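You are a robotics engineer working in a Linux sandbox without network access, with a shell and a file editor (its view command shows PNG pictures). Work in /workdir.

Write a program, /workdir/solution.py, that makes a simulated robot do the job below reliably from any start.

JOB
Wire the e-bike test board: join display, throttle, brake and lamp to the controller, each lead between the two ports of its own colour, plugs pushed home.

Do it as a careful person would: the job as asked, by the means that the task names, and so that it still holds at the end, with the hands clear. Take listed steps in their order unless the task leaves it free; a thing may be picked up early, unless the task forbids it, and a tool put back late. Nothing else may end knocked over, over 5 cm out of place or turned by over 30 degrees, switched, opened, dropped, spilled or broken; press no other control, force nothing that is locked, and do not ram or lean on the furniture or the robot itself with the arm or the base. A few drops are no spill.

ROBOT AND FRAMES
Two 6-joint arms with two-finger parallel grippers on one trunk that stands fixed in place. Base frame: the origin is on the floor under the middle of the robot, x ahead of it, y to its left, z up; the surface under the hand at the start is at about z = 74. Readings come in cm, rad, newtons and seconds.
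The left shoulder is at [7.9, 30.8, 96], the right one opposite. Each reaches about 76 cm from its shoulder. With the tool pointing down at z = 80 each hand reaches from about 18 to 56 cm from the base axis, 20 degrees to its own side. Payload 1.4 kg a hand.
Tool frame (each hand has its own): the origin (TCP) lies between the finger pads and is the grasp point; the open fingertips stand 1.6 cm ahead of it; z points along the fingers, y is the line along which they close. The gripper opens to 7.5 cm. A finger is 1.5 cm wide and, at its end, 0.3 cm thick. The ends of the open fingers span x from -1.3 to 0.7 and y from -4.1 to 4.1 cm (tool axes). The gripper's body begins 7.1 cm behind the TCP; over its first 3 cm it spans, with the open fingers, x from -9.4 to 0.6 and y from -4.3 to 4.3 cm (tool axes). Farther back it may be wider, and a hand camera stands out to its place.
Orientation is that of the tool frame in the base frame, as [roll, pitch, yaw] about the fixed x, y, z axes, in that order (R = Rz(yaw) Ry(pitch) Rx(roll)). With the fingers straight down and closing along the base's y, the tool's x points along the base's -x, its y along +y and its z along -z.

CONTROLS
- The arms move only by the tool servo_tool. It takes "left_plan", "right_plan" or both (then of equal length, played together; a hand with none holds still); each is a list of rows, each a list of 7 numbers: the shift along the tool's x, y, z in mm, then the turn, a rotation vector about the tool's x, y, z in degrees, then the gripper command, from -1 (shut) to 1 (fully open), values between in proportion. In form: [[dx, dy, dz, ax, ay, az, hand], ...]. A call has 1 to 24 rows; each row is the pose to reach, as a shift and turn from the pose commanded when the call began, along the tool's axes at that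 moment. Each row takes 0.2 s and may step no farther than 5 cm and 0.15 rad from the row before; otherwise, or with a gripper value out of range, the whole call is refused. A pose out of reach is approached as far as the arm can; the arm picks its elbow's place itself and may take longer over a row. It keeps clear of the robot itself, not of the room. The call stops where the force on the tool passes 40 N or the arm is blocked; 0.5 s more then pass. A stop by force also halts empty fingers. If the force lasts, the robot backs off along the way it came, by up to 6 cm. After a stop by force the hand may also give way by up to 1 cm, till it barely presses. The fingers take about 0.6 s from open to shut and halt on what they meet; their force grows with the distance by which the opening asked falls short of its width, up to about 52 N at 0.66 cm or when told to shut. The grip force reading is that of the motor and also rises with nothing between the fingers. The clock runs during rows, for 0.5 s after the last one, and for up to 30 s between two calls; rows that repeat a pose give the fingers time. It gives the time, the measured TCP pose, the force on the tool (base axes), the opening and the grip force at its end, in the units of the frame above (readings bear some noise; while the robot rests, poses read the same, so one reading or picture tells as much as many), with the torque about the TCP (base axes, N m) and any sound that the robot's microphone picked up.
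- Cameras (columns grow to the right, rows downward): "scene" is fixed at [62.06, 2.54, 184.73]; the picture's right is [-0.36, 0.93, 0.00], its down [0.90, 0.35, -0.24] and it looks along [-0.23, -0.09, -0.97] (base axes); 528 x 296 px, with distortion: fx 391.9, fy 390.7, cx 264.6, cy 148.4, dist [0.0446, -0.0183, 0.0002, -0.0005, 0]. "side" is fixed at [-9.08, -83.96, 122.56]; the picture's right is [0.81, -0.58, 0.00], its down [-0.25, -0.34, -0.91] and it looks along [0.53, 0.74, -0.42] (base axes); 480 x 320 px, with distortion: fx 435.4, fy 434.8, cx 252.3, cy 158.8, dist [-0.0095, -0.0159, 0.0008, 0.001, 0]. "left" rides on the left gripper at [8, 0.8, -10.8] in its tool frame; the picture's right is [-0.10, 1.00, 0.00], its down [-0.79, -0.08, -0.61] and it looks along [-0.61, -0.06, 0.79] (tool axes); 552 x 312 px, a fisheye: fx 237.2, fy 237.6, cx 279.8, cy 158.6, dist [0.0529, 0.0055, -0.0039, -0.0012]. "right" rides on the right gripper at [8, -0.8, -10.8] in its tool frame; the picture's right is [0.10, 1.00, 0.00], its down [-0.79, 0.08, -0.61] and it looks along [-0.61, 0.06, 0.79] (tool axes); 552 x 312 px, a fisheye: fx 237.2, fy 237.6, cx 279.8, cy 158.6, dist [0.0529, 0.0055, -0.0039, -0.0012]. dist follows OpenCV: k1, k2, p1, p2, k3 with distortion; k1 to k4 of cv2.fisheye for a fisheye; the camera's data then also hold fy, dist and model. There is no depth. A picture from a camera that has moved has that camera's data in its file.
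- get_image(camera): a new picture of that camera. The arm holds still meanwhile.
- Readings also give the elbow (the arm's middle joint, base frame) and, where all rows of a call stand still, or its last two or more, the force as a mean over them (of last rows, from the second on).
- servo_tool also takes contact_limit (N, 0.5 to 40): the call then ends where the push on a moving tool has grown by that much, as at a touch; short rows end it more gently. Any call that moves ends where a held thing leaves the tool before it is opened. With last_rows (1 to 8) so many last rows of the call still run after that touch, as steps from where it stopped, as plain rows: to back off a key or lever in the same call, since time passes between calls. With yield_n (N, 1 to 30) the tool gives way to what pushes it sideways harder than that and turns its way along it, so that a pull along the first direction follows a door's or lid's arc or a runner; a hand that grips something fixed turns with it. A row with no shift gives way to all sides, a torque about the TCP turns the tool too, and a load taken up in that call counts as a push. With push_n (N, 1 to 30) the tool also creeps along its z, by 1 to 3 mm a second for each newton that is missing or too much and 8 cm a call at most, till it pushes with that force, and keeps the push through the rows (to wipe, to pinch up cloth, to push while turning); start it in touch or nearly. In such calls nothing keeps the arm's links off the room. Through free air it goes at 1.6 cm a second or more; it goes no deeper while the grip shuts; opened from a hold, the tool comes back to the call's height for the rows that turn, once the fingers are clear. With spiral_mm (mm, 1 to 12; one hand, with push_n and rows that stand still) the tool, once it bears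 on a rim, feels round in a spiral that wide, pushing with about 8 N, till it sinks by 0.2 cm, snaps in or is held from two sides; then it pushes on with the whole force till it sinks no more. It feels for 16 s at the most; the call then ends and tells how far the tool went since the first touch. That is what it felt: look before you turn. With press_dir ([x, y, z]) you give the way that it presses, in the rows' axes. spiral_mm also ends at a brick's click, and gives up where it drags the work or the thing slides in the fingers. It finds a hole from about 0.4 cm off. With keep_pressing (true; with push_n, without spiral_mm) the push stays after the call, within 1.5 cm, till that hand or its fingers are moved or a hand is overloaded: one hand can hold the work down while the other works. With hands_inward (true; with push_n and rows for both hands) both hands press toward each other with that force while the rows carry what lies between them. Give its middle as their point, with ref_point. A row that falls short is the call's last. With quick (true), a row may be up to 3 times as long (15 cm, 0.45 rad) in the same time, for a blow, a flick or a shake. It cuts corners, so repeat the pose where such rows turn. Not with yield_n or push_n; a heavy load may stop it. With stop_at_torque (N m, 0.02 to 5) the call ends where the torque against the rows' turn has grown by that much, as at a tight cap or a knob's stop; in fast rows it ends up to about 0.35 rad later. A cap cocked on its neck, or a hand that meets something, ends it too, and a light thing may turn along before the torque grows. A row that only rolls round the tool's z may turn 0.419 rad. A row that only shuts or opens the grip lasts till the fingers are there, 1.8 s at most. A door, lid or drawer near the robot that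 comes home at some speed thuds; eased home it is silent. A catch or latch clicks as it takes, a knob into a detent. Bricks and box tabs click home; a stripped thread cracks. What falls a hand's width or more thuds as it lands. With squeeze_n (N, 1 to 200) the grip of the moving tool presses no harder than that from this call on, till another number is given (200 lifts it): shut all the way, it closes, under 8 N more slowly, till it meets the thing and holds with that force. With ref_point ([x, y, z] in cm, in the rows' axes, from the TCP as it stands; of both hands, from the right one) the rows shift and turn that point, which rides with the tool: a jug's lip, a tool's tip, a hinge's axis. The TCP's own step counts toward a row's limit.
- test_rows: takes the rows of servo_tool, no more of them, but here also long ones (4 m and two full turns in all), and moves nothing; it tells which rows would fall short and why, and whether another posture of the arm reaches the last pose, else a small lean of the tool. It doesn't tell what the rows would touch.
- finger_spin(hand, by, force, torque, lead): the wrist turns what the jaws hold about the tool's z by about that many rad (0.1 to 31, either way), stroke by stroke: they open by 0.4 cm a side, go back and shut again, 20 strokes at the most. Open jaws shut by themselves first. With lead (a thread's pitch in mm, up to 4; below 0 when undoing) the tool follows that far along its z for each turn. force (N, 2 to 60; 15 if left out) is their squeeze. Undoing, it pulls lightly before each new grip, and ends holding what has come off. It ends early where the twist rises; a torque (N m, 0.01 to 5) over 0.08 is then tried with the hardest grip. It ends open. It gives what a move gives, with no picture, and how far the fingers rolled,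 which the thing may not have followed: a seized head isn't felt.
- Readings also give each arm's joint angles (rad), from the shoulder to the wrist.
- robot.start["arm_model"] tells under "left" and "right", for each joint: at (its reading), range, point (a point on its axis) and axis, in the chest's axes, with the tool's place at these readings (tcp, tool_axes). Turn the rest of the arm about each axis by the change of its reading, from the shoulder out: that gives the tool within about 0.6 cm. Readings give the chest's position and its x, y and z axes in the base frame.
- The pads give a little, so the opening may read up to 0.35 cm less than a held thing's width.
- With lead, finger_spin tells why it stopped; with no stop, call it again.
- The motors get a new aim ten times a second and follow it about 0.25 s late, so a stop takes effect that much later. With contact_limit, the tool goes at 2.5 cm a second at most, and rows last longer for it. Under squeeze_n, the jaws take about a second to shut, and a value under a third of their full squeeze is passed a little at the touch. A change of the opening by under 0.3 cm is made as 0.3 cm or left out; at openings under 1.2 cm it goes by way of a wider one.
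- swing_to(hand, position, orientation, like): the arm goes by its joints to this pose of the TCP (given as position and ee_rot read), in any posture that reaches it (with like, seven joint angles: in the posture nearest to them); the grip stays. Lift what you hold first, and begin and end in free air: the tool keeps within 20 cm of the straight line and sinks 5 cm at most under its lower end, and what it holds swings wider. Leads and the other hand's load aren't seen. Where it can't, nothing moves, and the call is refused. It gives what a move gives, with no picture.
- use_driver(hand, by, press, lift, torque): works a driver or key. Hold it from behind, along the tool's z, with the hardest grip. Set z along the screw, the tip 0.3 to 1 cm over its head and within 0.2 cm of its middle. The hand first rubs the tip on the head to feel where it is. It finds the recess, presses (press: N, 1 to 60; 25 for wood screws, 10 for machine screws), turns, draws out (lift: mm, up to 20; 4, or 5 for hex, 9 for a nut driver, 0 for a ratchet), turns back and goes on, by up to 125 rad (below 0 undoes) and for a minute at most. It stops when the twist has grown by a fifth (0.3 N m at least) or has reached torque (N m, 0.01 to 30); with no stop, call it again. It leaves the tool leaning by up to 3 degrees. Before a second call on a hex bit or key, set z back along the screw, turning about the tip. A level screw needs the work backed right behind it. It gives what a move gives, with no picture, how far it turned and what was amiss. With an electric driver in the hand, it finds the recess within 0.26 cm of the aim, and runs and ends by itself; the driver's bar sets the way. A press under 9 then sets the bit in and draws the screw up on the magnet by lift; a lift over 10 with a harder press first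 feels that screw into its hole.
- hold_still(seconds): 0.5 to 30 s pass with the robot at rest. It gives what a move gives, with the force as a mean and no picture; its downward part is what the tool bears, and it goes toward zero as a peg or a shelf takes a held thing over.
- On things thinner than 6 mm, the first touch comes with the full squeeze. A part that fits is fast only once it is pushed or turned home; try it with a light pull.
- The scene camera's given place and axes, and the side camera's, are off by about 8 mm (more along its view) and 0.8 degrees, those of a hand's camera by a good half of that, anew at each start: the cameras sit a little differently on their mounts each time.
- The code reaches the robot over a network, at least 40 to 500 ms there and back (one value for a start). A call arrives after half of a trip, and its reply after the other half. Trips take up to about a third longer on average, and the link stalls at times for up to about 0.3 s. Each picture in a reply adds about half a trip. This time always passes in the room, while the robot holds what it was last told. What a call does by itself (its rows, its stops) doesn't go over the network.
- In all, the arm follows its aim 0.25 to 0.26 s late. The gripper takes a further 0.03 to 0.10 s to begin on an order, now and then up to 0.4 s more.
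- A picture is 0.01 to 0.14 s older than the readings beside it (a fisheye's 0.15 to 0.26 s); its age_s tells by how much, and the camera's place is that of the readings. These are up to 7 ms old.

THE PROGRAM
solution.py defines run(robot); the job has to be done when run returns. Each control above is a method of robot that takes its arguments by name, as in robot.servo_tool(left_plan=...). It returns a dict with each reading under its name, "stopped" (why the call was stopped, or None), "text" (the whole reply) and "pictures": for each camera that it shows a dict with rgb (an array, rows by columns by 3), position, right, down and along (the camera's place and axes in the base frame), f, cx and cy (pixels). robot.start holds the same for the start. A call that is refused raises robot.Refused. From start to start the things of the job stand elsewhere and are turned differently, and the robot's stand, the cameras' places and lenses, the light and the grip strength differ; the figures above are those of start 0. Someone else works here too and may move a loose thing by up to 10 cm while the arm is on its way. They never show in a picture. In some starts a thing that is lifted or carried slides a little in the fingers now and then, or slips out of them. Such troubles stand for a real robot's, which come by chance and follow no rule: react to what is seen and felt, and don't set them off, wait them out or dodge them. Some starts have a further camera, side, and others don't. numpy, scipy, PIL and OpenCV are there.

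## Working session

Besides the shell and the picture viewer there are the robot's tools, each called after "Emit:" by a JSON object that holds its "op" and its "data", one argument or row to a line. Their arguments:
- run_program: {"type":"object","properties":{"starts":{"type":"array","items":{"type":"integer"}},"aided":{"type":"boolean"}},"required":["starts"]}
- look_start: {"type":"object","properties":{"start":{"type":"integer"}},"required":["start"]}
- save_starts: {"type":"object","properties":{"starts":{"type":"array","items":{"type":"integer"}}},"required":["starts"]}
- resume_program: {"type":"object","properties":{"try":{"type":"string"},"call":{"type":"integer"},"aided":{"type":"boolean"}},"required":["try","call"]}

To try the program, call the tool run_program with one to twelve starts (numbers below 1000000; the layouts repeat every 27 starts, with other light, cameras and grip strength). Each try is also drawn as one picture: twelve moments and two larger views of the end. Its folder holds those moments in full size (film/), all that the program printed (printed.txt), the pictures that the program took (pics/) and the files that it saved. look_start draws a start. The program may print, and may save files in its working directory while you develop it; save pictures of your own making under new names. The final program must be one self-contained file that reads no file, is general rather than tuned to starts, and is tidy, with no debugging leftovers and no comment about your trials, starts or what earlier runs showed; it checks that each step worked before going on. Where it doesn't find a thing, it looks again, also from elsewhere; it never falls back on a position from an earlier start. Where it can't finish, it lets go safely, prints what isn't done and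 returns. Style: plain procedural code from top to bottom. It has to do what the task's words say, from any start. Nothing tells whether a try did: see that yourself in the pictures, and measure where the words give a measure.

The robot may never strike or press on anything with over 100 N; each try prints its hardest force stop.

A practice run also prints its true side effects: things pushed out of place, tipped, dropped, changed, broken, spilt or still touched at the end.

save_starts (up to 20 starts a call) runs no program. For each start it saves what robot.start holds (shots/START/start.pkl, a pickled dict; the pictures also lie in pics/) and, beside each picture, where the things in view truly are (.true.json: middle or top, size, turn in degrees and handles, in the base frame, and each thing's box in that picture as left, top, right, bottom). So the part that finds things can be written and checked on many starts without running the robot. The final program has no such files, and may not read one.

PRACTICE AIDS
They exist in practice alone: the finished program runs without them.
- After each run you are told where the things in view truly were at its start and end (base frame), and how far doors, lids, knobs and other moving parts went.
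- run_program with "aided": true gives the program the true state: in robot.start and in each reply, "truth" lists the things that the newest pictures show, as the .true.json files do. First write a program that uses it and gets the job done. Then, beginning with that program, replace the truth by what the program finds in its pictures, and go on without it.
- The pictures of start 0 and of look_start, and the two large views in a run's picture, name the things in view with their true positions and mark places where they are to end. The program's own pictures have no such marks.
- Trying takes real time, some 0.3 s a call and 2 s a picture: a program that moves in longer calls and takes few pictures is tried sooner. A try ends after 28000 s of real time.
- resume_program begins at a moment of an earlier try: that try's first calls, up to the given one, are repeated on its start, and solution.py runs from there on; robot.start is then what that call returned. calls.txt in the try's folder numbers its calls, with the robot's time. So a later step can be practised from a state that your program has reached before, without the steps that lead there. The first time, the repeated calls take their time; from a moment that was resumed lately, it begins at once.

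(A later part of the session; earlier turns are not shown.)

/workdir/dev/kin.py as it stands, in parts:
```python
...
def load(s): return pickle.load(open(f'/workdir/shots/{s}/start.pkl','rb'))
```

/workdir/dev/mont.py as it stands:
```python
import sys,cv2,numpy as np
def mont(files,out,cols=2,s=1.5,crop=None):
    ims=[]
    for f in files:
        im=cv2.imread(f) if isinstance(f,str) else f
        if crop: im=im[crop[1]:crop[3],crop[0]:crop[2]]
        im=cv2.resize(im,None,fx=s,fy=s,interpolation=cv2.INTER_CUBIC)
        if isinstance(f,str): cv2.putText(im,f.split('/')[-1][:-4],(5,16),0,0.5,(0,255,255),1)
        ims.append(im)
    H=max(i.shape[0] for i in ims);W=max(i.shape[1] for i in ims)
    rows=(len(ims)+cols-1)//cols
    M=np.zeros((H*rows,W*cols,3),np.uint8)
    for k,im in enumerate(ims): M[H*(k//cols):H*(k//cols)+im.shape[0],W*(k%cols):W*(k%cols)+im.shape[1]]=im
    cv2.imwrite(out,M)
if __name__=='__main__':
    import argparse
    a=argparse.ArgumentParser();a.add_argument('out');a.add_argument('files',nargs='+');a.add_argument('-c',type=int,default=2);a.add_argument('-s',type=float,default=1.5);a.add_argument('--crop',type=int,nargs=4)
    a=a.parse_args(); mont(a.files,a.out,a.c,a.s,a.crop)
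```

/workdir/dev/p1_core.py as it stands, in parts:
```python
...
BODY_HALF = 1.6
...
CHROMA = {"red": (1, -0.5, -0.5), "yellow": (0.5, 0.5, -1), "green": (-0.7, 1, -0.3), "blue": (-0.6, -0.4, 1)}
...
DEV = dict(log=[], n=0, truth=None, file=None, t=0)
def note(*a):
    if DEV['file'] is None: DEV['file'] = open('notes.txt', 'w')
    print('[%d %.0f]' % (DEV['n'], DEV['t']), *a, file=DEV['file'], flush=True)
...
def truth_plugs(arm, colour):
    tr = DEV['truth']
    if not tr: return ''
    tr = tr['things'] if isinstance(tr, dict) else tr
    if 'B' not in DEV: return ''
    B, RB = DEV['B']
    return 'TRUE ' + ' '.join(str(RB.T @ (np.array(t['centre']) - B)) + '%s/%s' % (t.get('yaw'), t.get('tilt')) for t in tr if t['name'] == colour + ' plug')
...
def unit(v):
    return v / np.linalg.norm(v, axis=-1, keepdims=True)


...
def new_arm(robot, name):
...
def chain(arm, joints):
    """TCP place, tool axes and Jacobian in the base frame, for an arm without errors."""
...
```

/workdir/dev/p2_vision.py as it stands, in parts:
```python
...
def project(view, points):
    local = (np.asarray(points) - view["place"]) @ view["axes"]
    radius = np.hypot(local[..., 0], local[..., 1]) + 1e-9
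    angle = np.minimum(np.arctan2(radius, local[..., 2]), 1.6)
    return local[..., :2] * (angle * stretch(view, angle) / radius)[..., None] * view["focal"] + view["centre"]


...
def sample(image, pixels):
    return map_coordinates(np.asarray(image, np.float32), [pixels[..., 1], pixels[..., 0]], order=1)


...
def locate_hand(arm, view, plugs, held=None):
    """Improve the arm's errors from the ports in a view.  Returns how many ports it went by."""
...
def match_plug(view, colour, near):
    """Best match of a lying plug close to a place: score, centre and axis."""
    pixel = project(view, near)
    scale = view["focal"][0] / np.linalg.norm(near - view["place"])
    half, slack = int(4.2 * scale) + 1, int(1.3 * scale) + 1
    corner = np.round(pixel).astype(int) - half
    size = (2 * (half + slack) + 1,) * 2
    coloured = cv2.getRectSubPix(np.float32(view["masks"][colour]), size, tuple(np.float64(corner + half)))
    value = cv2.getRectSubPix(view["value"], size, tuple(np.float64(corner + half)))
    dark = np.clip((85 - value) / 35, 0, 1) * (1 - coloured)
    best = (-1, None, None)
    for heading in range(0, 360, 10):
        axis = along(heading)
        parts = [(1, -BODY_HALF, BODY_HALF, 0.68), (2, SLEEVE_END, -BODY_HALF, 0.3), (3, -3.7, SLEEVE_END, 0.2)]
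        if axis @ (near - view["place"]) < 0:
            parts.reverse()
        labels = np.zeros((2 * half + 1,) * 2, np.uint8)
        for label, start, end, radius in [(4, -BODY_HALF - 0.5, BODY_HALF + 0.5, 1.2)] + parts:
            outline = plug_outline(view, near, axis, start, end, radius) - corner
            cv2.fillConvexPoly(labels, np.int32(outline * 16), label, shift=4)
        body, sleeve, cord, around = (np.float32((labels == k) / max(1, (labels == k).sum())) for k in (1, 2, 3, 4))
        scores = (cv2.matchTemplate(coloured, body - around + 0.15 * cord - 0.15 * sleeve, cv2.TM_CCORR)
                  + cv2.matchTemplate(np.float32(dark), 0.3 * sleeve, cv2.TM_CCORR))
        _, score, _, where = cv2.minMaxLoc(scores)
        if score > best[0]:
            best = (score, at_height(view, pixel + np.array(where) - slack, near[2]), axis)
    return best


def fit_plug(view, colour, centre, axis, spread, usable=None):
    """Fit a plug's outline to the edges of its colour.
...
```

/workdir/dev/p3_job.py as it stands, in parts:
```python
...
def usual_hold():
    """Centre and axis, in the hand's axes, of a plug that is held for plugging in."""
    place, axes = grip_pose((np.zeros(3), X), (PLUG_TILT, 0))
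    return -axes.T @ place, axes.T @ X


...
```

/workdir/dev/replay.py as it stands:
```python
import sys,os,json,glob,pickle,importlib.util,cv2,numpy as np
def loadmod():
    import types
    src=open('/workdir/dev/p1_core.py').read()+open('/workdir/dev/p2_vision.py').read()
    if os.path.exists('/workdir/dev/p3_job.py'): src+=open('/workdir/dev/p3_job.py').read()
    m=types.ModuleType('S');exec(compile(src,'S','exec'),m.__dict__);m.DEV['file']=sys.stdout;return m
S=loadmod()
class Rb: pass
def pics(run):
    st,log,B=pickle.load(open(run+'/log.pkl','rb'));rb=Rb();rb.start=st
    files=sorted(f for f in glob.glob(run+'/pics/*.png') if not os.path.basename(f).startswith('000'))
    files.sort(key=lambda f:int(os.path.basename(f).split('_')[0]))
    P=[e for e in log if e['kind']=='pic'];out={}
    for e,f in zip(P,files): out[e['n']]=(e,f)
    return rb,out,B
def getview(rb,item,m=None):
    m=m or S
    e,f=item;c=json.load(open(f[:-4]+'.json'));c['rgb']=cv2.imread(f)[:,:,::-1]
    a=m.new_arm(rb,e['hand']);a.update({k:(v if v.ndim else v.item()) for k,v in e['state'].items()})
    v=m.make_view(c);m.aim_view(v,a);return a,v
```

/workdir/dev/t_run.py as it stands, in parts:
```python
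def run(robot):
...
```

```bash
cd /workdir && f(){ awk -v a=$1 -v b=$2 '{n=substr($1,2)+0} n>=a&&n<=b' runs/022_start12/notes.txt | grep -v "cand\|  fit\|locate\|grip tilt" | sed 's/np.float64//g; s/array//g; s/  */ /g' | cut -c1-175; }; f 85 108; echo; f 126 136; echo; f 199 243
```

```text
[85 146] pin [0.16 0.02 0.15] [-2.7 1.5 1.3]
[86 146] held [-0.63 -0.07 1.18] 43.2 43 plug [ 6.07 11.14 3.19] [ 1. -0. -0.] TRUE [ 5.97 11.12 3.1 ]-91.0/87 [-4.57 39.6 0.7 ]-170.0/90
[87 148] push 3 share 1.00 [0.24 0.15 0.16] [-7.8 2.6 3.9]
[88 148] held [-0.63 -0.07 1.18] 43.2 40 plug [ 6.11 11.15 3.18] [ 1. -0.01 0. ] TRUE [ 6.07 11.13 3.1 ]-91.0/87 [-4.57 39.6 0.7 ]-170.0/90
[89 150] push 6 share 1.00 [ 0.32 -0.02 0.28] [-11.2 3.9 3.5]
[90 150] held [-0.64 -0.07 1.17] 43.2 42 plug [ 6.19 11.15 3.2 ] [ 1. -0.01 0. ] TRUE [ 6.17 11.13 3.1 ]-91.0/87 [-4.57 39.6 0.7 ]-170.0/90
[91 152] push 9 share 1.00 [0.41 0.07 0.29] [-14.5 2.5 2.1]
[92 152] held [-0.64 -0.07 1.17] 43.2 43 plug [ 6.25 11.16 3.21] [ 1. -0.01 0. ] TRUE [ 6.17 11.13 3.2 ]-91.0/87 [-4.57 39.6 0.7 ]-170.0/90
[93 154] push 12 share 1.00 [0.41 0.03 0.21] [-18. 2.8 2.5]
[94 154] held [-0.64 -0.07 1.17] 43.2 39 plug [ 6.32 11.16 3.21] [ 1. -0.01 -0. ] TRUE [ 6.27 11.13 3.2 ]-91.0/86 [-4.57 39.6 0.7 ]-170.0/90
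[95 156] push 15 share 1.00 [0.57 0.06 0.3 ] [-21.1 2.7 3.7]
[96 156] held [-0.64 -0.07 1.17] 43.2 42 plug [ 6.37 11.16 3.22] [ 1. -0.01 -0. ] TRUE [ 6.37 11.13 3.2 ]-91.0/86 [-4.57 39.6 0.7 ]-170.0/90
[97 158] push 18 share 1.00 [0.51 0.01 0.27] [-23.4 2.3 2.9]
[98 158] held [-0.64 -0.07 1.17] 43.2 40 plug [ 6.41 11.17 3.22] [ 1. -0.01 -0.01] TRUE [ 6.37 11.13 3.2 ]-91.0/86 [-4.47 39.6 0.7 ]-170.0/90
[99 159] push 21 share 1.00 [0.59 0.03 0.28] [-27.1 2.8 3.3]
[100 159] held [-0.63 -0.07 1.17] 43.2 43 plug [ 6.43 11.16 3.2 ] [ 1. -0.01 -0. ] TRUE [ 6.37 11.13 3.2 ]-91.0/86 [-4.47 39.6 0.7 ]-170.0/90
[101 161] push 24 share 1.00 [0.59 0.05 0.25] [-29.2 2.6 3.5]
[102 161] held [-0.63 -0.07 1.17] 43.2 42 plug [ 6.46 11.17 3.21] [ 1. -0.01 -0. ] TRUE [ 6.37 11.13 3.2 ]-91.0/86 [-4.47 39.6 0.7 ]-170.0/90
[103 163] push 27 share 0.89 [0.49 0.06 0.12] [-28.6 1.8 2.6]
[104 163] held [-0.63 -0.07 1.17] 43.2 42 plug [ 6.48 11.17 3.21] [ 1. -0.01 -0.01] TRUE [ 6.47 11.13 3.2 ]-91.0/86 [-4.47 39.6 0.7 ]-170.0/90
[105 165] push 30 share 0.80 [ 0.64 -0.06 0.22] [-25.1 1.9 2.3]
[106 165] held [-0.63 -0.07 1.17] 43.2 40 plug [ 6.57 11.15 3.19] [ 1. -0.01 -0.01] TRUE [ 6.57 11.13 3.1 ]-91.0/86 [-4.47 39.6 0.7 ]-170.0/90
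[107 167] TEXT ['heard: snap', 'stopped in row 5 (left hand): the arm was blocked; the commanded pose is now the measured one']
[107 167] push 32 share 0.75 [ 0.45 -0.16 -0.09] [-1.7 -1. -0.2]
[108 169] PUSHED 5 force 32 snapped True inside True

[126 202] closed 1.33 [-0.59 -0. 1.21] tip z 0.06 [-1.6 -0.6 0.6]
[128 208] held [-0.52 -0.03 1.28] 37.1 22 plug [ 1.87 34.64 5. ] [0.99 0.01 0.1 ] TRUE [ 6.77 11.13 3.1 ]-91.0/87 [ 1.89 34.48 5.1 ]90.0/90
[132 218] holder [-7.62 12.6 0. ] 20 share 1.00 [-1.22 -0.69 -0.48] [ 9.1 2.8 21.8]
[133 218] held [-0.51 -0.03 1.29] 36.4 28 plug [ 1.89 34.65 5.03] [0.99 0.01 0.12] TRUE [ 6.77 11.13 3.1 ]-91.0/87 [ 1.89 34.48 5.2 ]90.0/90
[134 221] TEXT ['stopped in row 6 (left hand): the force on the tool passed its limit at 40 N (the readings are from after the stop); the commanded pose is now the measured on
[136 223] release [1.3 0.6 1.6]

[199 331] closed 1.29 [-0.89 -0. 0.78] tip z -0.06 [-1.9 -0.4 1.2]
[202 340] tilted 1.36 [0.4 0. 3. ] [ 0.02 -0.44 0.02]
[205 346] held [-0.69 -0.08 1.3 ] 43.7 24 plug [ 1.87 22.53 5.03] [ 1. 0.01 -0.02] TRUE [6.76 3.73 3. ]-91.0/89 [ 1.63 22.47 5.6 ]99.0/112
[209 355] holder [-7.5 0.6 0. ] 20 share 1.00 [-1.22 -0.47 -0.33] [ 8.8 2.1 20. ]
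[210 355] held [-0.69 -0.07 1.3 ] 44.5 26 plug [ 1.88 22.54 5.04] [ 1. 0.01 -0.03] TRUE [6.76 3.73 3. ]-91.0/89 [ 1.63 22.47 5.6 ]99.0/112
[212 358] held [-0.67 -0.07 1.31] 44.5 33 plug [ 4.62 22.4 2.99] [ 1. -0.01 -0. ] TRUE [6.76 3.73 3. ]-92.0/89 [ 4.34 22.31 3.6 ]98.0/113
[213 360] pin [-0.92 -0.05 0.12]
[214 361] pin [-0.52 -0.13 0.1 ]
[215 363] pin [-0.53 -0.12 0.15]
[216 365] pin [-0.61 -0.09 0.04]
[217 365] held [-0.68 -0.07 1.3 ] 44.5 32 plug [ 5.38 22.55 3.09] [ 1. -0. -0.] TRUE [6.76 3.73 3. ]-92.0/89 [ 5.03 22.51 3.6 ]99.0/113
[218 367] pin [-0.37 0.07 0.03] [-1.4 0.9 -1. ]
[219 368] pin [ 0.07 -0.02 0.05] [-2.1 0. -0.5]
[220 370] pin [ 0.41 -0.01 0.1 ] [-1.1 0.4 1.1]
[221 370] held [-0.67 -0.07 1.3 ] 44.5 32 plug [ 6.33 22.63 3.04] [1. 0. 0.] TRUE [6.76 3.73 3. ]-92.0/89 [ 6.03 22.63 3.6 ]99.0/114
[222 372] push 3 share 1.00 [ 0.46 0.15 -0.05] [-8. -0.8 2.6]
[223 372] held [-0.67 -0.07 1.3 ] 44.5 32 plug [ 6.39 22.61 3.02] [ 1. -0. -0.01] TRUE [6.76 3.73 3. ]-92.0/89 [ 6.03 22.53 3.6 ]99.0/113
[224 374] push 6 share 1.00 [0.57 0.02 0.09] [-12.1 -0.8 5.1]
[225 374] held [-0.67 -0.07 1.29] 44.5 34 plug [ 6.38 22.61 3. ] [ 1. -0. -0.01] TRUE [6.76 3.73 3. ]-92.0/89 [ 6.03 22.53 3.6 ]99.0/113
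[226 375] push 9 share 1.00 [ 0.47 -0.02 0.01] [-15.2 -0.1 5.2]
[227 375] held [-0.66 -0.07 1.29] 44.5 34 plug [ 6.4 22.62 2.99] [ 1. -0. -0.01] TRUE [6.76 3.73 3. ]-92.0/90 [ 6.03 22.63 3.6 ]99.0/113
[228 377] push 12 share 1.00 [0.57 0.09 0.05] [-18.1 -0.1 3.7]
[229 377] held [-0.67 -0.07 1.28] 44.5 34 plug [ 6.39 22.63 3.01] [ 1. -0. -0.01] TRUE [6.76 3.73 3. ]-92.0/90 [ 6.03 22.63 3.6 ]99.0/113
[230 379] push 15 share 1.00 [0.49 0.07 0.01] [-18.7 -1.3 3.6]
[231 379] held [-0.66 -0.07 1.29] 44.5 33 plug [ 6.36 22.62 3. ] [ 1. -0. -0.01] TRUE [6.76 3.73 3. ]-92.0/90 [ 6.03 22.63 3.6 ]98.0/113
[232 381] push 18 share 1.00 [ 0.53 -0.02 0.12] [-23.4 -0.6 3.4]
[233 381] held [-0.65 -0.07 1.29] 44.5 32 plug [ 6.38 22.62 2.99] [ 1. -0.01 -0.01] TRUE [6.76 3.73 3. ]-92.0/90 [ 6.03 22.63 3.6 ]98.0/113
[234 383] push 21 share 1.00 [ 0.43 0.02 -0.04] [-26.8 0.3 1.2]
[235 383] held [-0.66 -0.07 1.28] 44.5 34 plug [ 6.36 22.62 3.01] [ 1. -0.01 -0.01] TRUE [6.76 3.73 3. ]-92.0/90 [ 6.03 22.63 3.6 ]98.0/113
[236 385] push 24 share 0.91 [ 0.54 -0.03 0.07] [-23.7 -0.7 3.7]
[237 385] held [-0.66 -0.07 1.27] 44.5 34 plug [ 6.37 22.63 2.99] [ 1. -0.01 -0.01] TRUE [6.76 3.73 3. ]-92.0/90 [ 6.03 22.63 3.6 ]98.0/113
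[238 386] push 27 share 0.81 [ 0.39 0.02 -0.12] [-25.4 -0.4 4. ]
[239 386] held [-0.65 -0.07 1.28] 44.5 35 plug [ 6.36 22.63 2.99] [ 1. -0.01 -0.01] TRUE [6.76 3.73 3. ]-92.0/90 [ 6.03 22.63 3.6 ]98.0/113
[240 388] TEXT ['stopped in row 4 (left hand): the arm was blocked; the commanded pose is now the measured one']
[240 388] push 30 share 0.74 [ 0.02 -0.11 -0.28] [-0.1 -0.1 -0.8]
[241 390] PUSHED 6 force 30 snapped False inside True
[243 391] release [1.5 0.3 1.8]
```

```bash
cd /workdir/dev && cat > show.py <<'E'
# usage: show.py run n1 n2 ... [-c cols] [-s scale] [-crop l t r b]
import sys,subprocess
from replay import *
a=sys.argv[1:]; run=glob.glob('/workdir/runs/'+a[0]+'*')[0]; rb,P,B=pics(run)
ns=[]; i=1
while i<len(a) and not a[i].startswith('-'): ns.append(int(a[i])); i+=1
ks=np.array(sorted(P))
fs=[P[ks[np.abs(ks-n).argmin()]][1] for n in ns]
print([(int(ks[np.abs(ks-n).argmin()]),os.path.basename(f)) for n,f in zip(ns,fs)])
subprocess.run(['python3','/workdir/dev/mont.py','/workdir/v/a.png']+fs+a[i:])
E
python3 show.py 022 120 128 133 130 193 205 -c 2 -s 1.7
```

```text
[(120, '147_left.png'), (128, '157_left.png'), (133, '162_left.png'), (130, '159_right.png'), (193, '229_left.png'), (205, '243_left.png')]
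```

View /workdir/v/a.png

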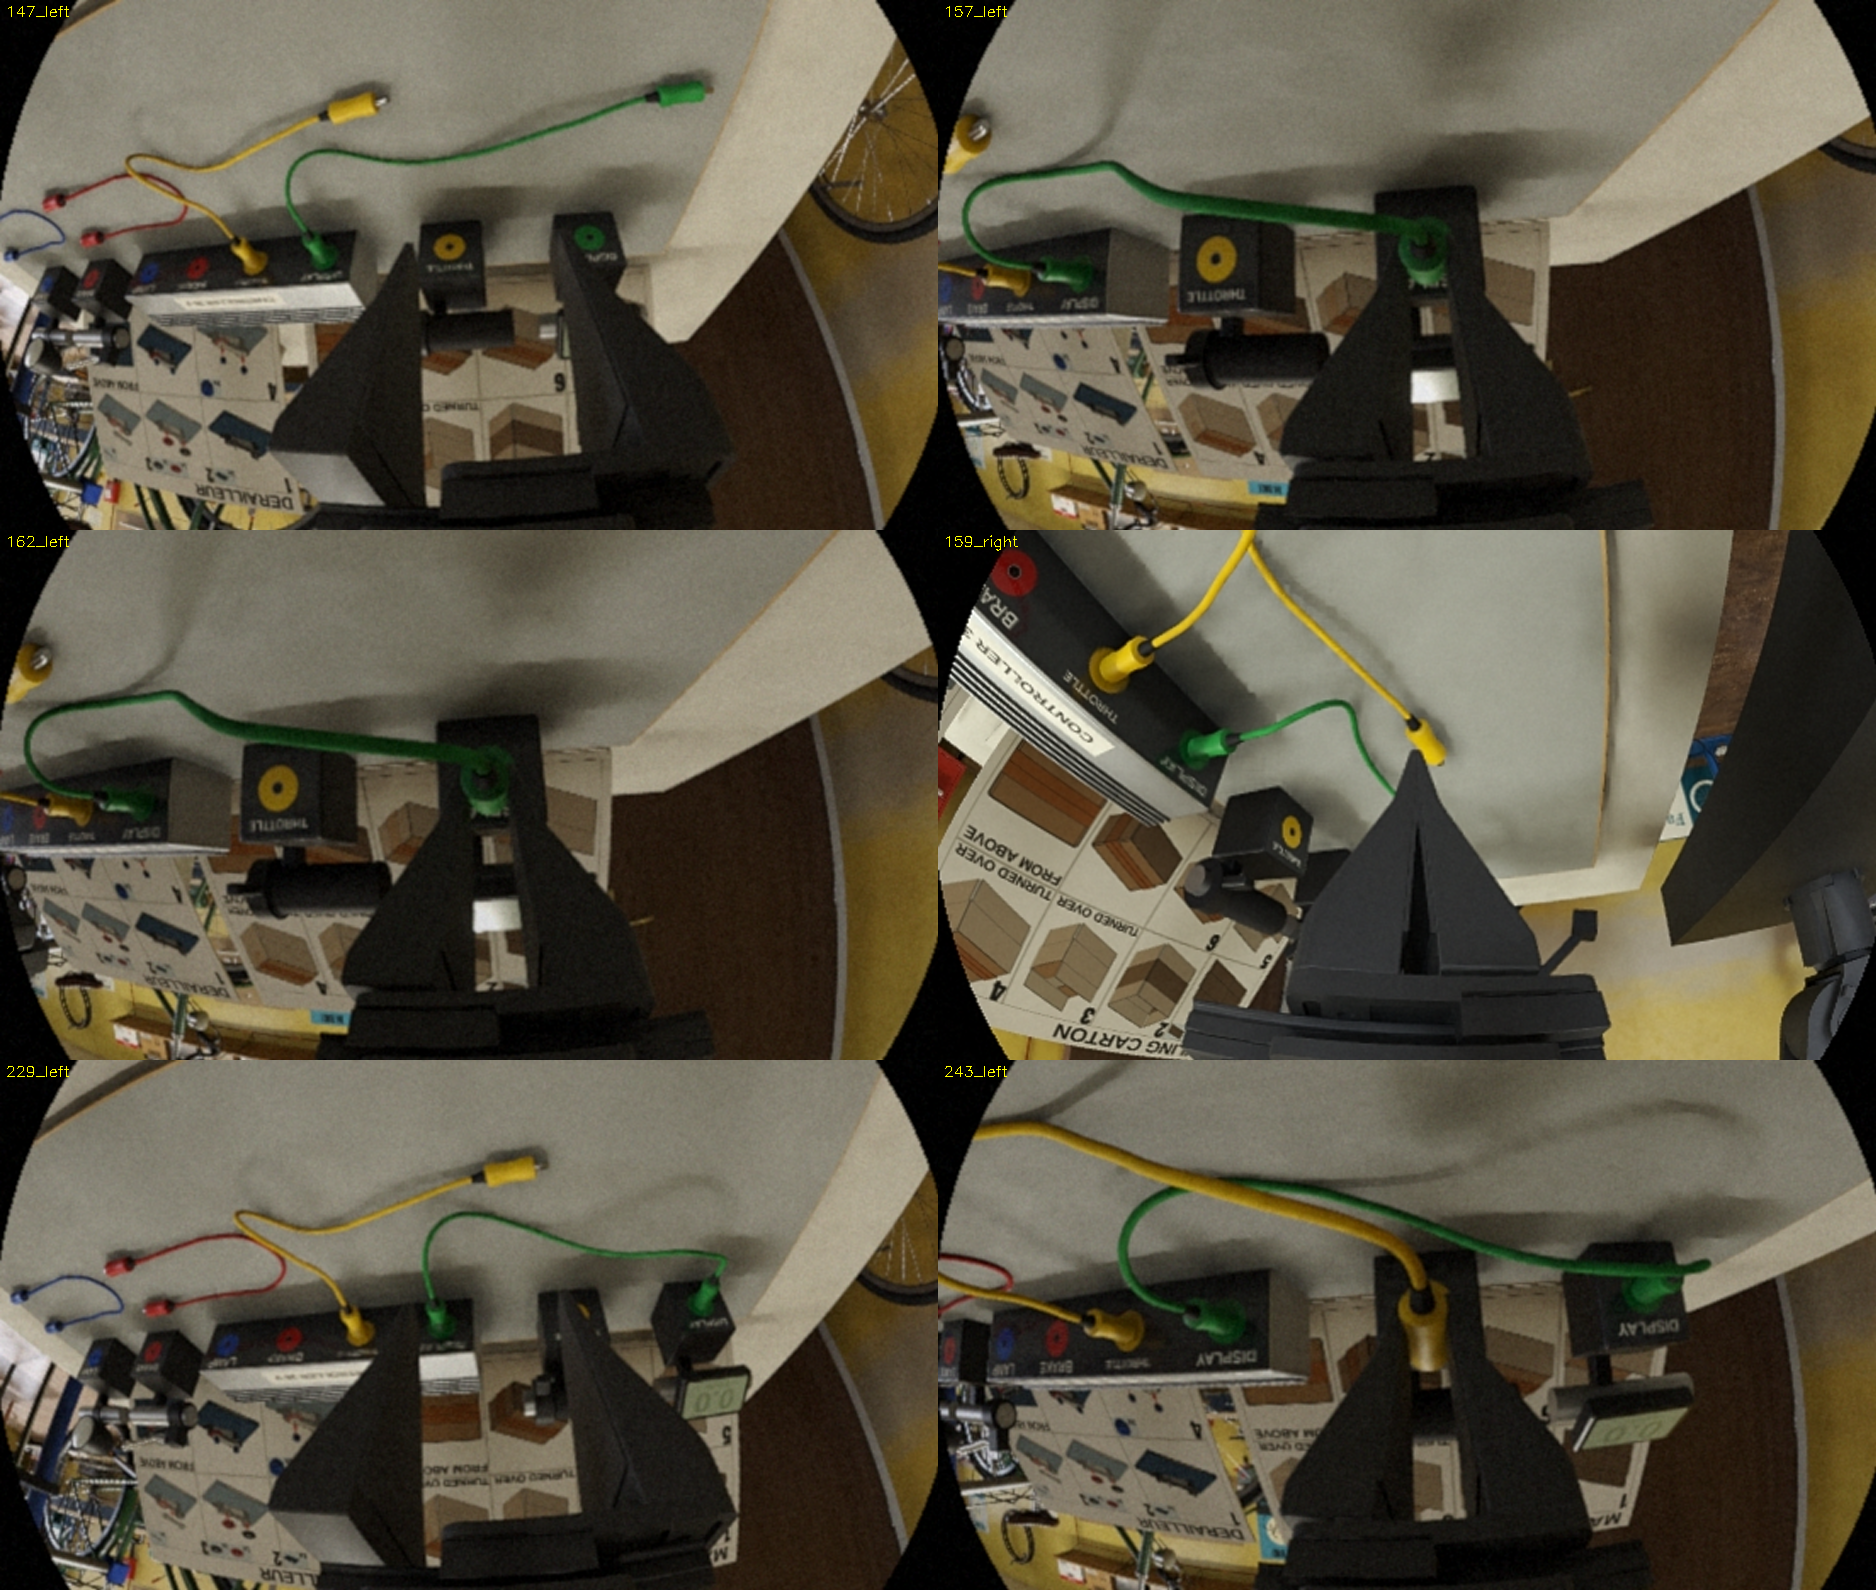

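```bash
cd /workdir/dev && cat > _a.py <<'E'
from replay import *
st,log,B=pickle.load(open('/workdir/runs/022_start12/log.pkl','rb'))
rb=Rb();rb.start=st
a=S.new_arm(rb,'left')
for e in log:
    if 127<=e['n']<=137 and e['r']:
        r=e['r']
        if 'left_position' in r:
            print(e['n'],e['kind'],e['hand'],r['time_s'],'L',r['left_position'],r['left_ee_rot'],r['left_force'],r['left_torque'],r['left_finger_gap'],r['left_finger_force'],'R',r['right_position'],r['right_force'])
            if 'aim' in e and e['hand']=='left': print('    aim',S.chain(a,e['aim'])[0], np.degrees(e['aim']-np.array(r['left_joint angles'])[S.JOINTS]), r['left_elbow'], r['right_elbow'])
        if e['n']==134: print(r['text'], r['stopped'])
E
python3 _a.py; ls ../runs/022_start12/film; cat ../runs/022_start12/printed.txt; ls ../runs/022_start12
```

```text
127 move left 208.1 L [40.2, 34.27, 81.68] [3.135, 0.78, 3.103] [-0.1, -0.6, -1.8] [-0.02, -0.07, 0.0] 1.29 51.0 R [28.73, -33.91, 95.33] [0.0, 0.1, -0.1]
    aim [40.3  34.29 81.86] [ 0.11 -0.22  0.03 -0.35  0.04 -0.36] [11.7, 30.99, 122.09] [3.59, -29.71, 121.98]
129 move right 213.1 L [40.22, 34.27, 81.7] [3.133, 0.782, 3.103] [0.3, 0.4, -1.5] [-0.01, -0.02, 0.04] 1.29 51.7 R [31.51, 9.12, 86.5] [-1.0, -2.5, 0.3]
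131 move right 216.6 L [40.23, 34.27, 81.72] [3.133, 0.782, 3.103] [0.8, -0.5, -1.0] [-0.01, -0.04, 0.0] 1.29 52.0 R [31.35, 12.76, 77.48] [-1.7, -2.1, 3.7]
132 move right 218.3 L [40.24, 34.27, 81.72] [3.133, 0.782, 3.103] [-1.0, -0.7, -1.2] [0.02, -0.02, 0.03] 1.29 51.6 R [30.28, 12.57, 76.92] [9.1, 2.8, 21.8]
134 move left 220.8 L [38.91, 34.4, 77.32] [3.138, 0.761, 3.105] [1.0, -0.5, -0.9] [0.04, -0.02, 0.0] 1.29 52.1 R [31.04, 12.89, 77.46] [0.6, 1.4, 2.5]
    aim [39.6  34.38 77.68] [ 0.48  0.19 -0.29 -1.56  0.46  0.32] [16.12, 31.88, 121.11] [17.3, -10.52, 112.6]
time_s: 220.8
left_position: [38.91, 34.4, 77.32]
left_ee_rot: [3.138, 0.761, 3.105]
left_force: [1.0, -0.5, -0.9]
left_torque: [0.04, -0.02, 0.0]
left_finger_gap: 1.29
left_finger_force: 52.1
left_joint angles: [-0.187, 0.318, 0.0, 2.665, -0.588, 1.421, -0.162]
left_elbow: [16.12, 31.88, 121.11]
right_position: [31.04, 12.89, 77.46]
right_ee_rot: [-3.122, 0.361, -1.988]
right_force: [0.6, 1.4, 2.5]
right_torque: [0.02, -0.05, -0.02]
right_finger_gap: 0.0
right_finger_force: 40.4
right_joint angles: [1.045, 0.894, 0.0, 1.372, 0.515, 1.552, -0.101]
right_elbow: [17.3, -10.52, 112.6]
left joints allow a turn about the tool's z of: [1.92, -2.269]
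chest position: [-0.01, 0.02, 95.99]
chest axes: [[1.0, 0.0, 0.0], [0.0, 1.0, 0.0], [0.0, 0.0, 1.0]]
stops so far: 2, the hardest at 40 N
stopped in row 6 (left hand): the force on the tool passed its limit at 40 N (the readings are from after the stop); the commanded pose is now the measured one stopped in row 6 (left hand): the force on the tool passed its limit at 40 N (the readings are from after the stop); the commanded pose is now the measured one
135 move left 222.6 L [38.92, 34.39, 77.32] [3.138, 0.761, 3.105] [0.4, 0.0, -0.9] [0.01, -0.06, 0.01] 2.62 0.3 R [31.08, 12.9, 77.5] [2.4, 0.8, 0.9]
    aim [38.88 34.43 77.31] [-0.11  0.    0.    0.    0.    0.  ] [16.12, 31.88, 121.11] [17.3, -10.52, 112.6]
137 move right 224.8 L [38.91, 34.39, 77.32] [3.138, 0.759, 3.105] [0.9, -0.7, -1.4] [0.01, -0.09, 0.05] 2.62 0.3 R [31.09, 12.89, 77.5] [2.3, 1.0, 2.6]
00_0s.png
01_23s.png
02_45s.png
03_72s.png
04_93s.png
05_118s.png
06_152s.png
07_196s.png
08_248s.png
09_309s.png
10_385s.png
11_462s.png
FAILED 6
calls.txt
ckpt_117.pkl
ckpt_143.pkl
ckpt_18.pkl
ckpt_191.pkl
ckpt_250.pkl
ckpt_256.pkl
ckpt_261.pkl
ckpt_61.pkl
film
film.png
log.pkl
notes.txt
pics
printed.txt
solution.py
```

```bash
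cd /workdir && f(){ awk -v a=$1 -v b=$2 '{n=substr($1,2)+0} n>=a&&n<=b' runs/022_start12/notes.txt | grep -v "cand\|  fit\|locate\|grip tilt\|  pin" | sed 's/np.float64//g; s/array//g; s/  */ /g' | cut -c1-175; }; f 26 53; echo; f 69 82; echo; f 154 183; cd dev; python3 show.py 022 28 71 128 156 205 212 -c 6 -s 3.2 --crop 240 100 340 220
```

```text
[26 46] closed 1.36 [-0.65 0. 1.29] tip z 0.08 [-1.3 1.1 -0.4]
[28 51] held [-0.68 -0.05 1.25] 39.4 55 plug [2.03 4.08 4.55] [1. 0. 0.05] TRUE [1.85 4.08 4.5 ]-90.0/91 [-4.71 18. 0.7 ]180.0/90
[32 61] holder [ -7.63 -18.29 0. ] 20 share 1.00 [-1.75 -0.31 -0.52] [ 8.6 2.6 19.4]
[33 61] held [-0.68 -0.05 1.24] 39.2 54 plug [2. 4.09 4.57] [ 1. -0. 0.05] TRUE [1.85 4.08 4.6 ]-90.0/91 [-4.71 18. 0.7 ]180.0/90
[35 64] held [-0.68 -0.05 1.24] 39.2 36 plug [4.49 3.66 3.24] [ 1. -0. 0.] TRUE [4.36 3.71 3.3 ]-90.0/88 [-4.71 17.9 0.7 ]-179.0/90
[41 72] held [-0.68 -0.05 1.24] 39.2 38 plug [5.24 3.8 2.72] [ 1. -0. -0.01] TRUE [5.06 3.81 2.7 ]-90.0/87 [-4.71 17.9 0.7 ]-178.0/90
[45 77] held [-0.68 -0.05 1.23] 39.1 38 plug [6.04 3.83 2.88] [ 1. 0. -0.] TRUE [5.86 3.82 2.9 ]-90.0/87 [-4.71 17.8 0.7 ]-177.0/90
[46 79] push 3 share 1.00 [0.47 0.12 0.1 ] [-6.3 3.3 2.8]
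[47 79] held [-0.67 -0.06 1.23] 39.1 39 plug [6.33 3.67 3.12] [1. 0. 0.] TRUE [6.16 3.73 3.1 ]-90.0/87 [-4.71 17.8 0.7 ]-176.0/90
[48 81] push 6 share 1.00 [0.58 0.06 0.15] [-11.9 3.5 1.6]
[49 81] held [-0.67 -0.05 1.23] 39.1 42 plug [6.45 3.69 3.11] [ 1. -0. 0.] TRUE [6.26 3.73 3.1 ]-90.0/87 [-4.71 17.8 0.7 ]-176.0/90
[50 83] push 9 share 1.00 [0.7 0.04 0.16] [-14.3 4.2 1.6]
[51 83] held [-0.67 -0.05 1.22] 39.1 42 plug [6.57 3.68 3.12] [ 1. -0. 0.] TRUE [6.36 3.73 3.1 ]-90.0/87 [-4.71 17.8 0.7 ]-176.0/90
[52 84] TEXT ['heard: snap']
[52 84] push 12 share 1.00 [1.01 0. 0.15] [-14.8 2.7 0.8]
[53 86] PUSHED 4 force 12 snapped True inside False

[69 118] closed 1.36 [-0.6 -0. 1.23] tip z 0.07 [-1.9 0.2 0.6]
[71 124] held [-0.63 -0.08 1.2 ] 43.1 40 plug [ 1.94 10.84 5.24] [ 1. -0. 0.] TRUE [ 1.87 10.78 5.2 ]-91.0/90 [-4.67 39.7 0.7 ]-170.0/90
[75 133] holder [ -7.47 -10.87 0. ] 20 share 1.00 [-1.56 -0.61 -0.38] [ 6.9 0.7 20.6]
[76 133] held [-0.62 -0.07 1.21] 43.2 41 plug [ 1.91 10.88 5.2 ] [ 1. -0. 0.] TRUE [ 1.87 10.88 5.2 ]-91.0/90 [-4.67 39.6 0.7 ]-170.0/90
[78 136] held [-0.61 -0.08 1.21] 43.2 37 plug [ 4.73 10.97 3.09] [ 1. -0.01 0. ] TRUE [ 4.67 10.91 3.1 ]-91.0/90 [-4.67 39.6 0.7 ]-170.0/90
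[82 141] held [-0.6 -0.07 1.22] 43.2 41 plug [ 5.51 11.12 3.14] [1. 0. 0.] TRUE [ 5.47 11.12 3.2 ]-90.0/90 [-4.67 39.6 0.7 ]-170.0/90

[154 257] closed 1.29 [-0.83 -0. 1.12] tip z 0.21 [ 0.1 0.2 -0.3]
[156 262] held [-0.72 -0.07 1.24] 38.6 40 plug [ 1.89 34.47 4.97] [1. 0.01 0.07] TRUE [ 6.77 11.13 3.1 ]-91.0/87 [ 2. 34.28 5.1 ]90.0/90
[160 272] holder [-7.58 12.6 0. ] 20 share 1.00 [-1.16 -0.59 -0.53] [ 6.4 -0.7 20.2]
[161 272] held [-0.72 -0.09 1.24] 38.3 40 plug [ 1.89 34.49 4.99] [1. 0.02 0.08] TRUE [ 6.77 11.13 3.1 ]-91.0/87 [ 2. 34.28 5.1 ]90.0/90
[163 275] held [-0.81 -0.06 1.13] 38.3 36 plug [ 4.77 34.84 3.22] [ 1. -0. 0.] TRUE [ 6.77 11.13 3.1 ]-91.0/87 [ 4.79 34.61 3.2 ]91.0/86
[167 280] held [-0.81 -0.05 1.13] 38.3 39 plug [ 5.21 34.66 3.02] [ 1. -0. -0.] TRUE [ 6.77 11.13 3.1 ]-91.0/87 [ 5.19 34.52 3. ]91.0/86
[171 285] held [-0.8 -0.06 1.14] 38.3 33 plug [ 6.21 34.66 3.2 ] [1. 0. 0.] TRUE [ 6.77 11.13 3.1 ]-91.0/87 [ 6.19 34.53 3.2 ]91.0/86
[172 287] push 3 share 1.00 [0.27 0.04 0.14] [-9.7 2.2 3.8]
[173 287] held [-0.82 -0.06 1.12] 38.3 34 plug [ 6.23 34.66 3.23] [ 1. 0.01 -0. ] TRUE [ 6.77 11.13 3.1 ]-91.0/87 [ 6.19 34.53 3.2 ]91.0/86
[174 289] push 6 share 1.00 [0.44 0.06 0.28] [-11.1 0.6 2.9]
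[175 289] held [-0.81 -0.05 1.12] 38.3 33 plug [ 6.33 34.65 3.23] [1. 0.01 0. ] TRUE [ 6.77 11.13 3.1 ]-91.0/87 [ 6.29 34.43 3.2 ]91.0/86
[176 291] push 9 share 1.00 [0.59 0.02 0.32] [-14.2 1.1 3.2]
[177 291] held [-0.81 -0.06 1.12] 38.3 38 plug [ 6.47 34.59 3.21] [1. 0.01 0.01] TRUE [ 6.77 11.13 3.1 ]-91.0/87 [ 6.29 34.43 3.2 ]91.0/86
[178 292] push 12 share 1.00 [0.67 0.03 0.3 ] [-18.5 -0.5 3.3]
[179 292] held [-0.8 -0.06 1.13] 38.3 36 plug [ 6.55 34.59 3.19] [1. 0.01 0.01] TRUE [ 6.77 11.13 3.1 ]-91.0/87 [ 6.39 34.43 3.2 ]91.0/86
[180 294] push 15 share 1.00 [0.78 0.04 0.28] [-22.2 0.2 3.4]
[181 294] held [-0.81 -0.05 1.12] 38.3 38 plug [ 6.62 34.59 3.2 ] [1. 0. 0.01] TRUE [ 6.77 11.13 3.1 ]-91.0/87 [ 6.49 34.43 3.2 ]92.0/86
[182 296] TEXT ['heard: snap']
[182 296] push 18 share 1.00 [ 1. -0.02 0.22] [-22. -1.2 0.7]
[183 298] PUSHED 7 force 18 snapped True inside True
[(28, '037_left.png'), (71, '091_left.png'), (128, '157_left.png'), (156, '189_left.png'), (205, '243_left.png'), (212, '250_left.png')]
```

View /workdir/v/a.png

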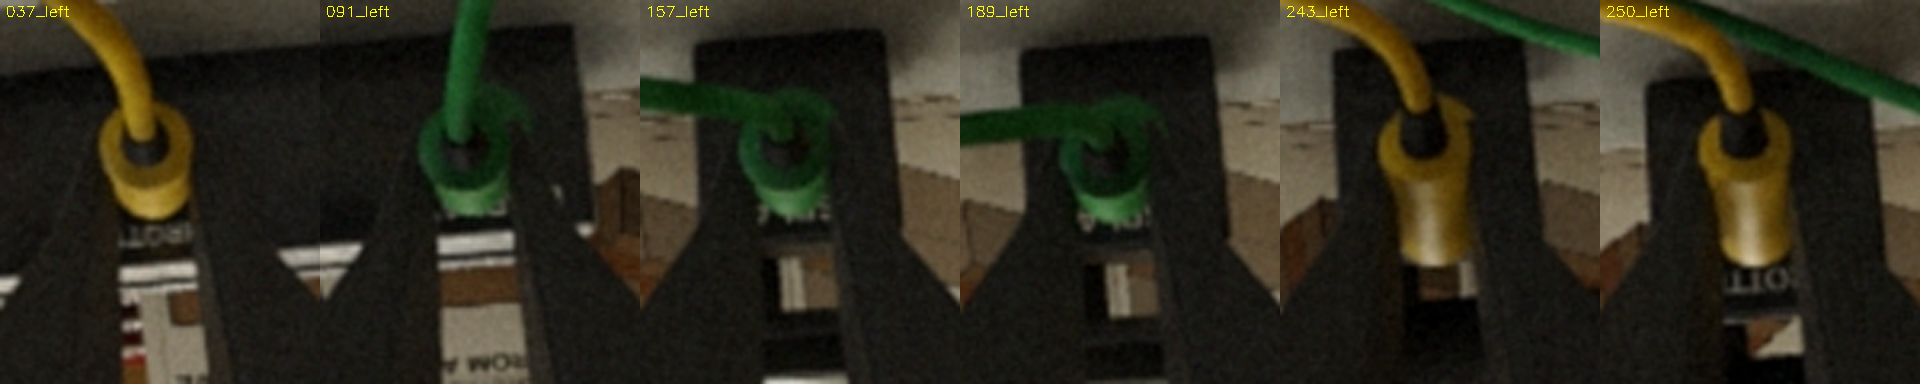

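```bash
cd /workdir/dev && cat > ed.py <<'E'
class Ed:
    def __init__(s,f): s.f=f; s.s=open(f).read()
    def sub(s,a,b):
        assert s.s.count(a)==1,(s.s.count(a),a)
        s.s=s.s.replace(a,b)
    def fn(s,name,new):
        import re
        a=s.s.index('\ndef '+name+'(')+1
        m=re.search(r'\n\n\n(def |# ====)',s.s[a:])
        b=a+m.start()+1 if m else len(s.s)
        s.s=s.s[:a]+new.strip('\n')+'\n'+s.s[b:] if new.strip() else s.s[:a]+s.s[b+2:]
    def save(s): open(s.f,'w').write(s.s)
E
python3 - <<'E'
from ed import Ed
e=Ed('p2_vision.py')
e.fn('held_plug','''
def held_plug(view, colour, held, whole):
    """Where a plug now sits in the hand, as (centre, axis) in the hand's axes; None if it is not about there.

    Its back shows where it is.  How far its front shows beyond that tells its pitch, but only with no port behind it.
    """
    place, axes = view["hand"]
    centre, axis, side = place + axes @ held[0], axes @ held[1], axes[:, 1]
    up = unit(np.cross(axis, side))
    spread = np.stack([axis, side, up], 1), [0.01, 0.3, 0.4], [0.003, 0.003]
    fits = [fit_plug(view, colour, centre + up * rise, axis, spread, lambda _, stations: stations < -0.9)
            for rise in (0, 0.4, -0.4)]
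    centre, axis, count = max(fits, key=lambda fit: fit[2])
    if count < 18:
        note('  held NONE', count)  #dev
        return None
    if whole:
        pitches = np.radians(np.arange(-15, 45, 0.5))[:, None]
        back, ahead = centre - axis * BODY_HALF, axis * np.cos(pitches) + up * np.sin(pitches)
        rims = back + ahead * 2 * BODY_HALF + np.cross(ahead, side) * 0.68
        pixels = project(view, rims[:, None] + np.outer([-0.25, 0, 0.25], side))
        chroma = sample(view["rgb"] @ np.float32(CHROMA[colour]), pixels).mean(1)
        edge = np.argmax(np.cumsum(chroma - 0.5 * np.percentile(chroma, 90)))
        centre, axis = back + ahead[edge] * BODY_HALF, ahead[edge]
    note('  held', axes.T @ (centre - place), '%.1f' % np.degrees(np.arctan2(*(axes.T @ axis * [-1, 1, 1])[[2, 0]])), count, 'plug', centre, axis, truth_plugs(None, colour))  #dev
    return axes.T @ (centre - place), axes.T @ axis
''')
e.save()
E
cat > _a.py <<'E'
from replay import *
for run,ns in (('022_start12',[(28,'yellow'),(35,'yellow'),(71,'green'),(128,'green'),(156,'green'),(205,'yellow'),(210,'yellow')]),('021_start12',[(28,'yellow')])):
  rb,P,B=pics('/workdir/runs/'+run)
  for n,c in ns:
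    a,v=getview(rb,P[n]); h=S.usual_hold(); S.DEV['n']=n
    S.locate_hand(a,v,[],h); S.held_plug(v,c,h,True)
E
python3 _a.py | grep -v locate
```

```text
[28 0]   held [-0.71 -0.05  1.27] 39.5 39 plug [2.07 4.08 4.55] [1.   0.   0.05] 
[35 0]   held [-0.91 -0.05  0.96] 26.0 35 plug [4.48 3.67 3.61] [ 0.97 -0.    0.23] 
[71 0]   held [-0.71 -0.08  1.28] 42.0 31 plug [ 2.05 10.84  5.24] [ 1.   -0.    0.02] 
[128 0]   held NONE 17
[156 0]   held [-0.75 -0.09  1.23] 38.0 19 plug [ 1.94 34.44  5.  ] [1.   0.01 0.08] 
[205 0]   held [-1.01 -0.08  0.8 ] 22.0 24 plug [ 1.78 22.54  5.62] [0.94 0.01 0.35] 
[210 0]   held [-1.01 -0.07  0.82] 23.5 26 plug [ 1.8  22.54  5.61] [0.94 0.01 0.33] 
[28 0]   held [-0.7  -0.05  1.29] 41.0 39 plug [2.01 3.98 4.6 ] [1.   0.   0.02] 
```

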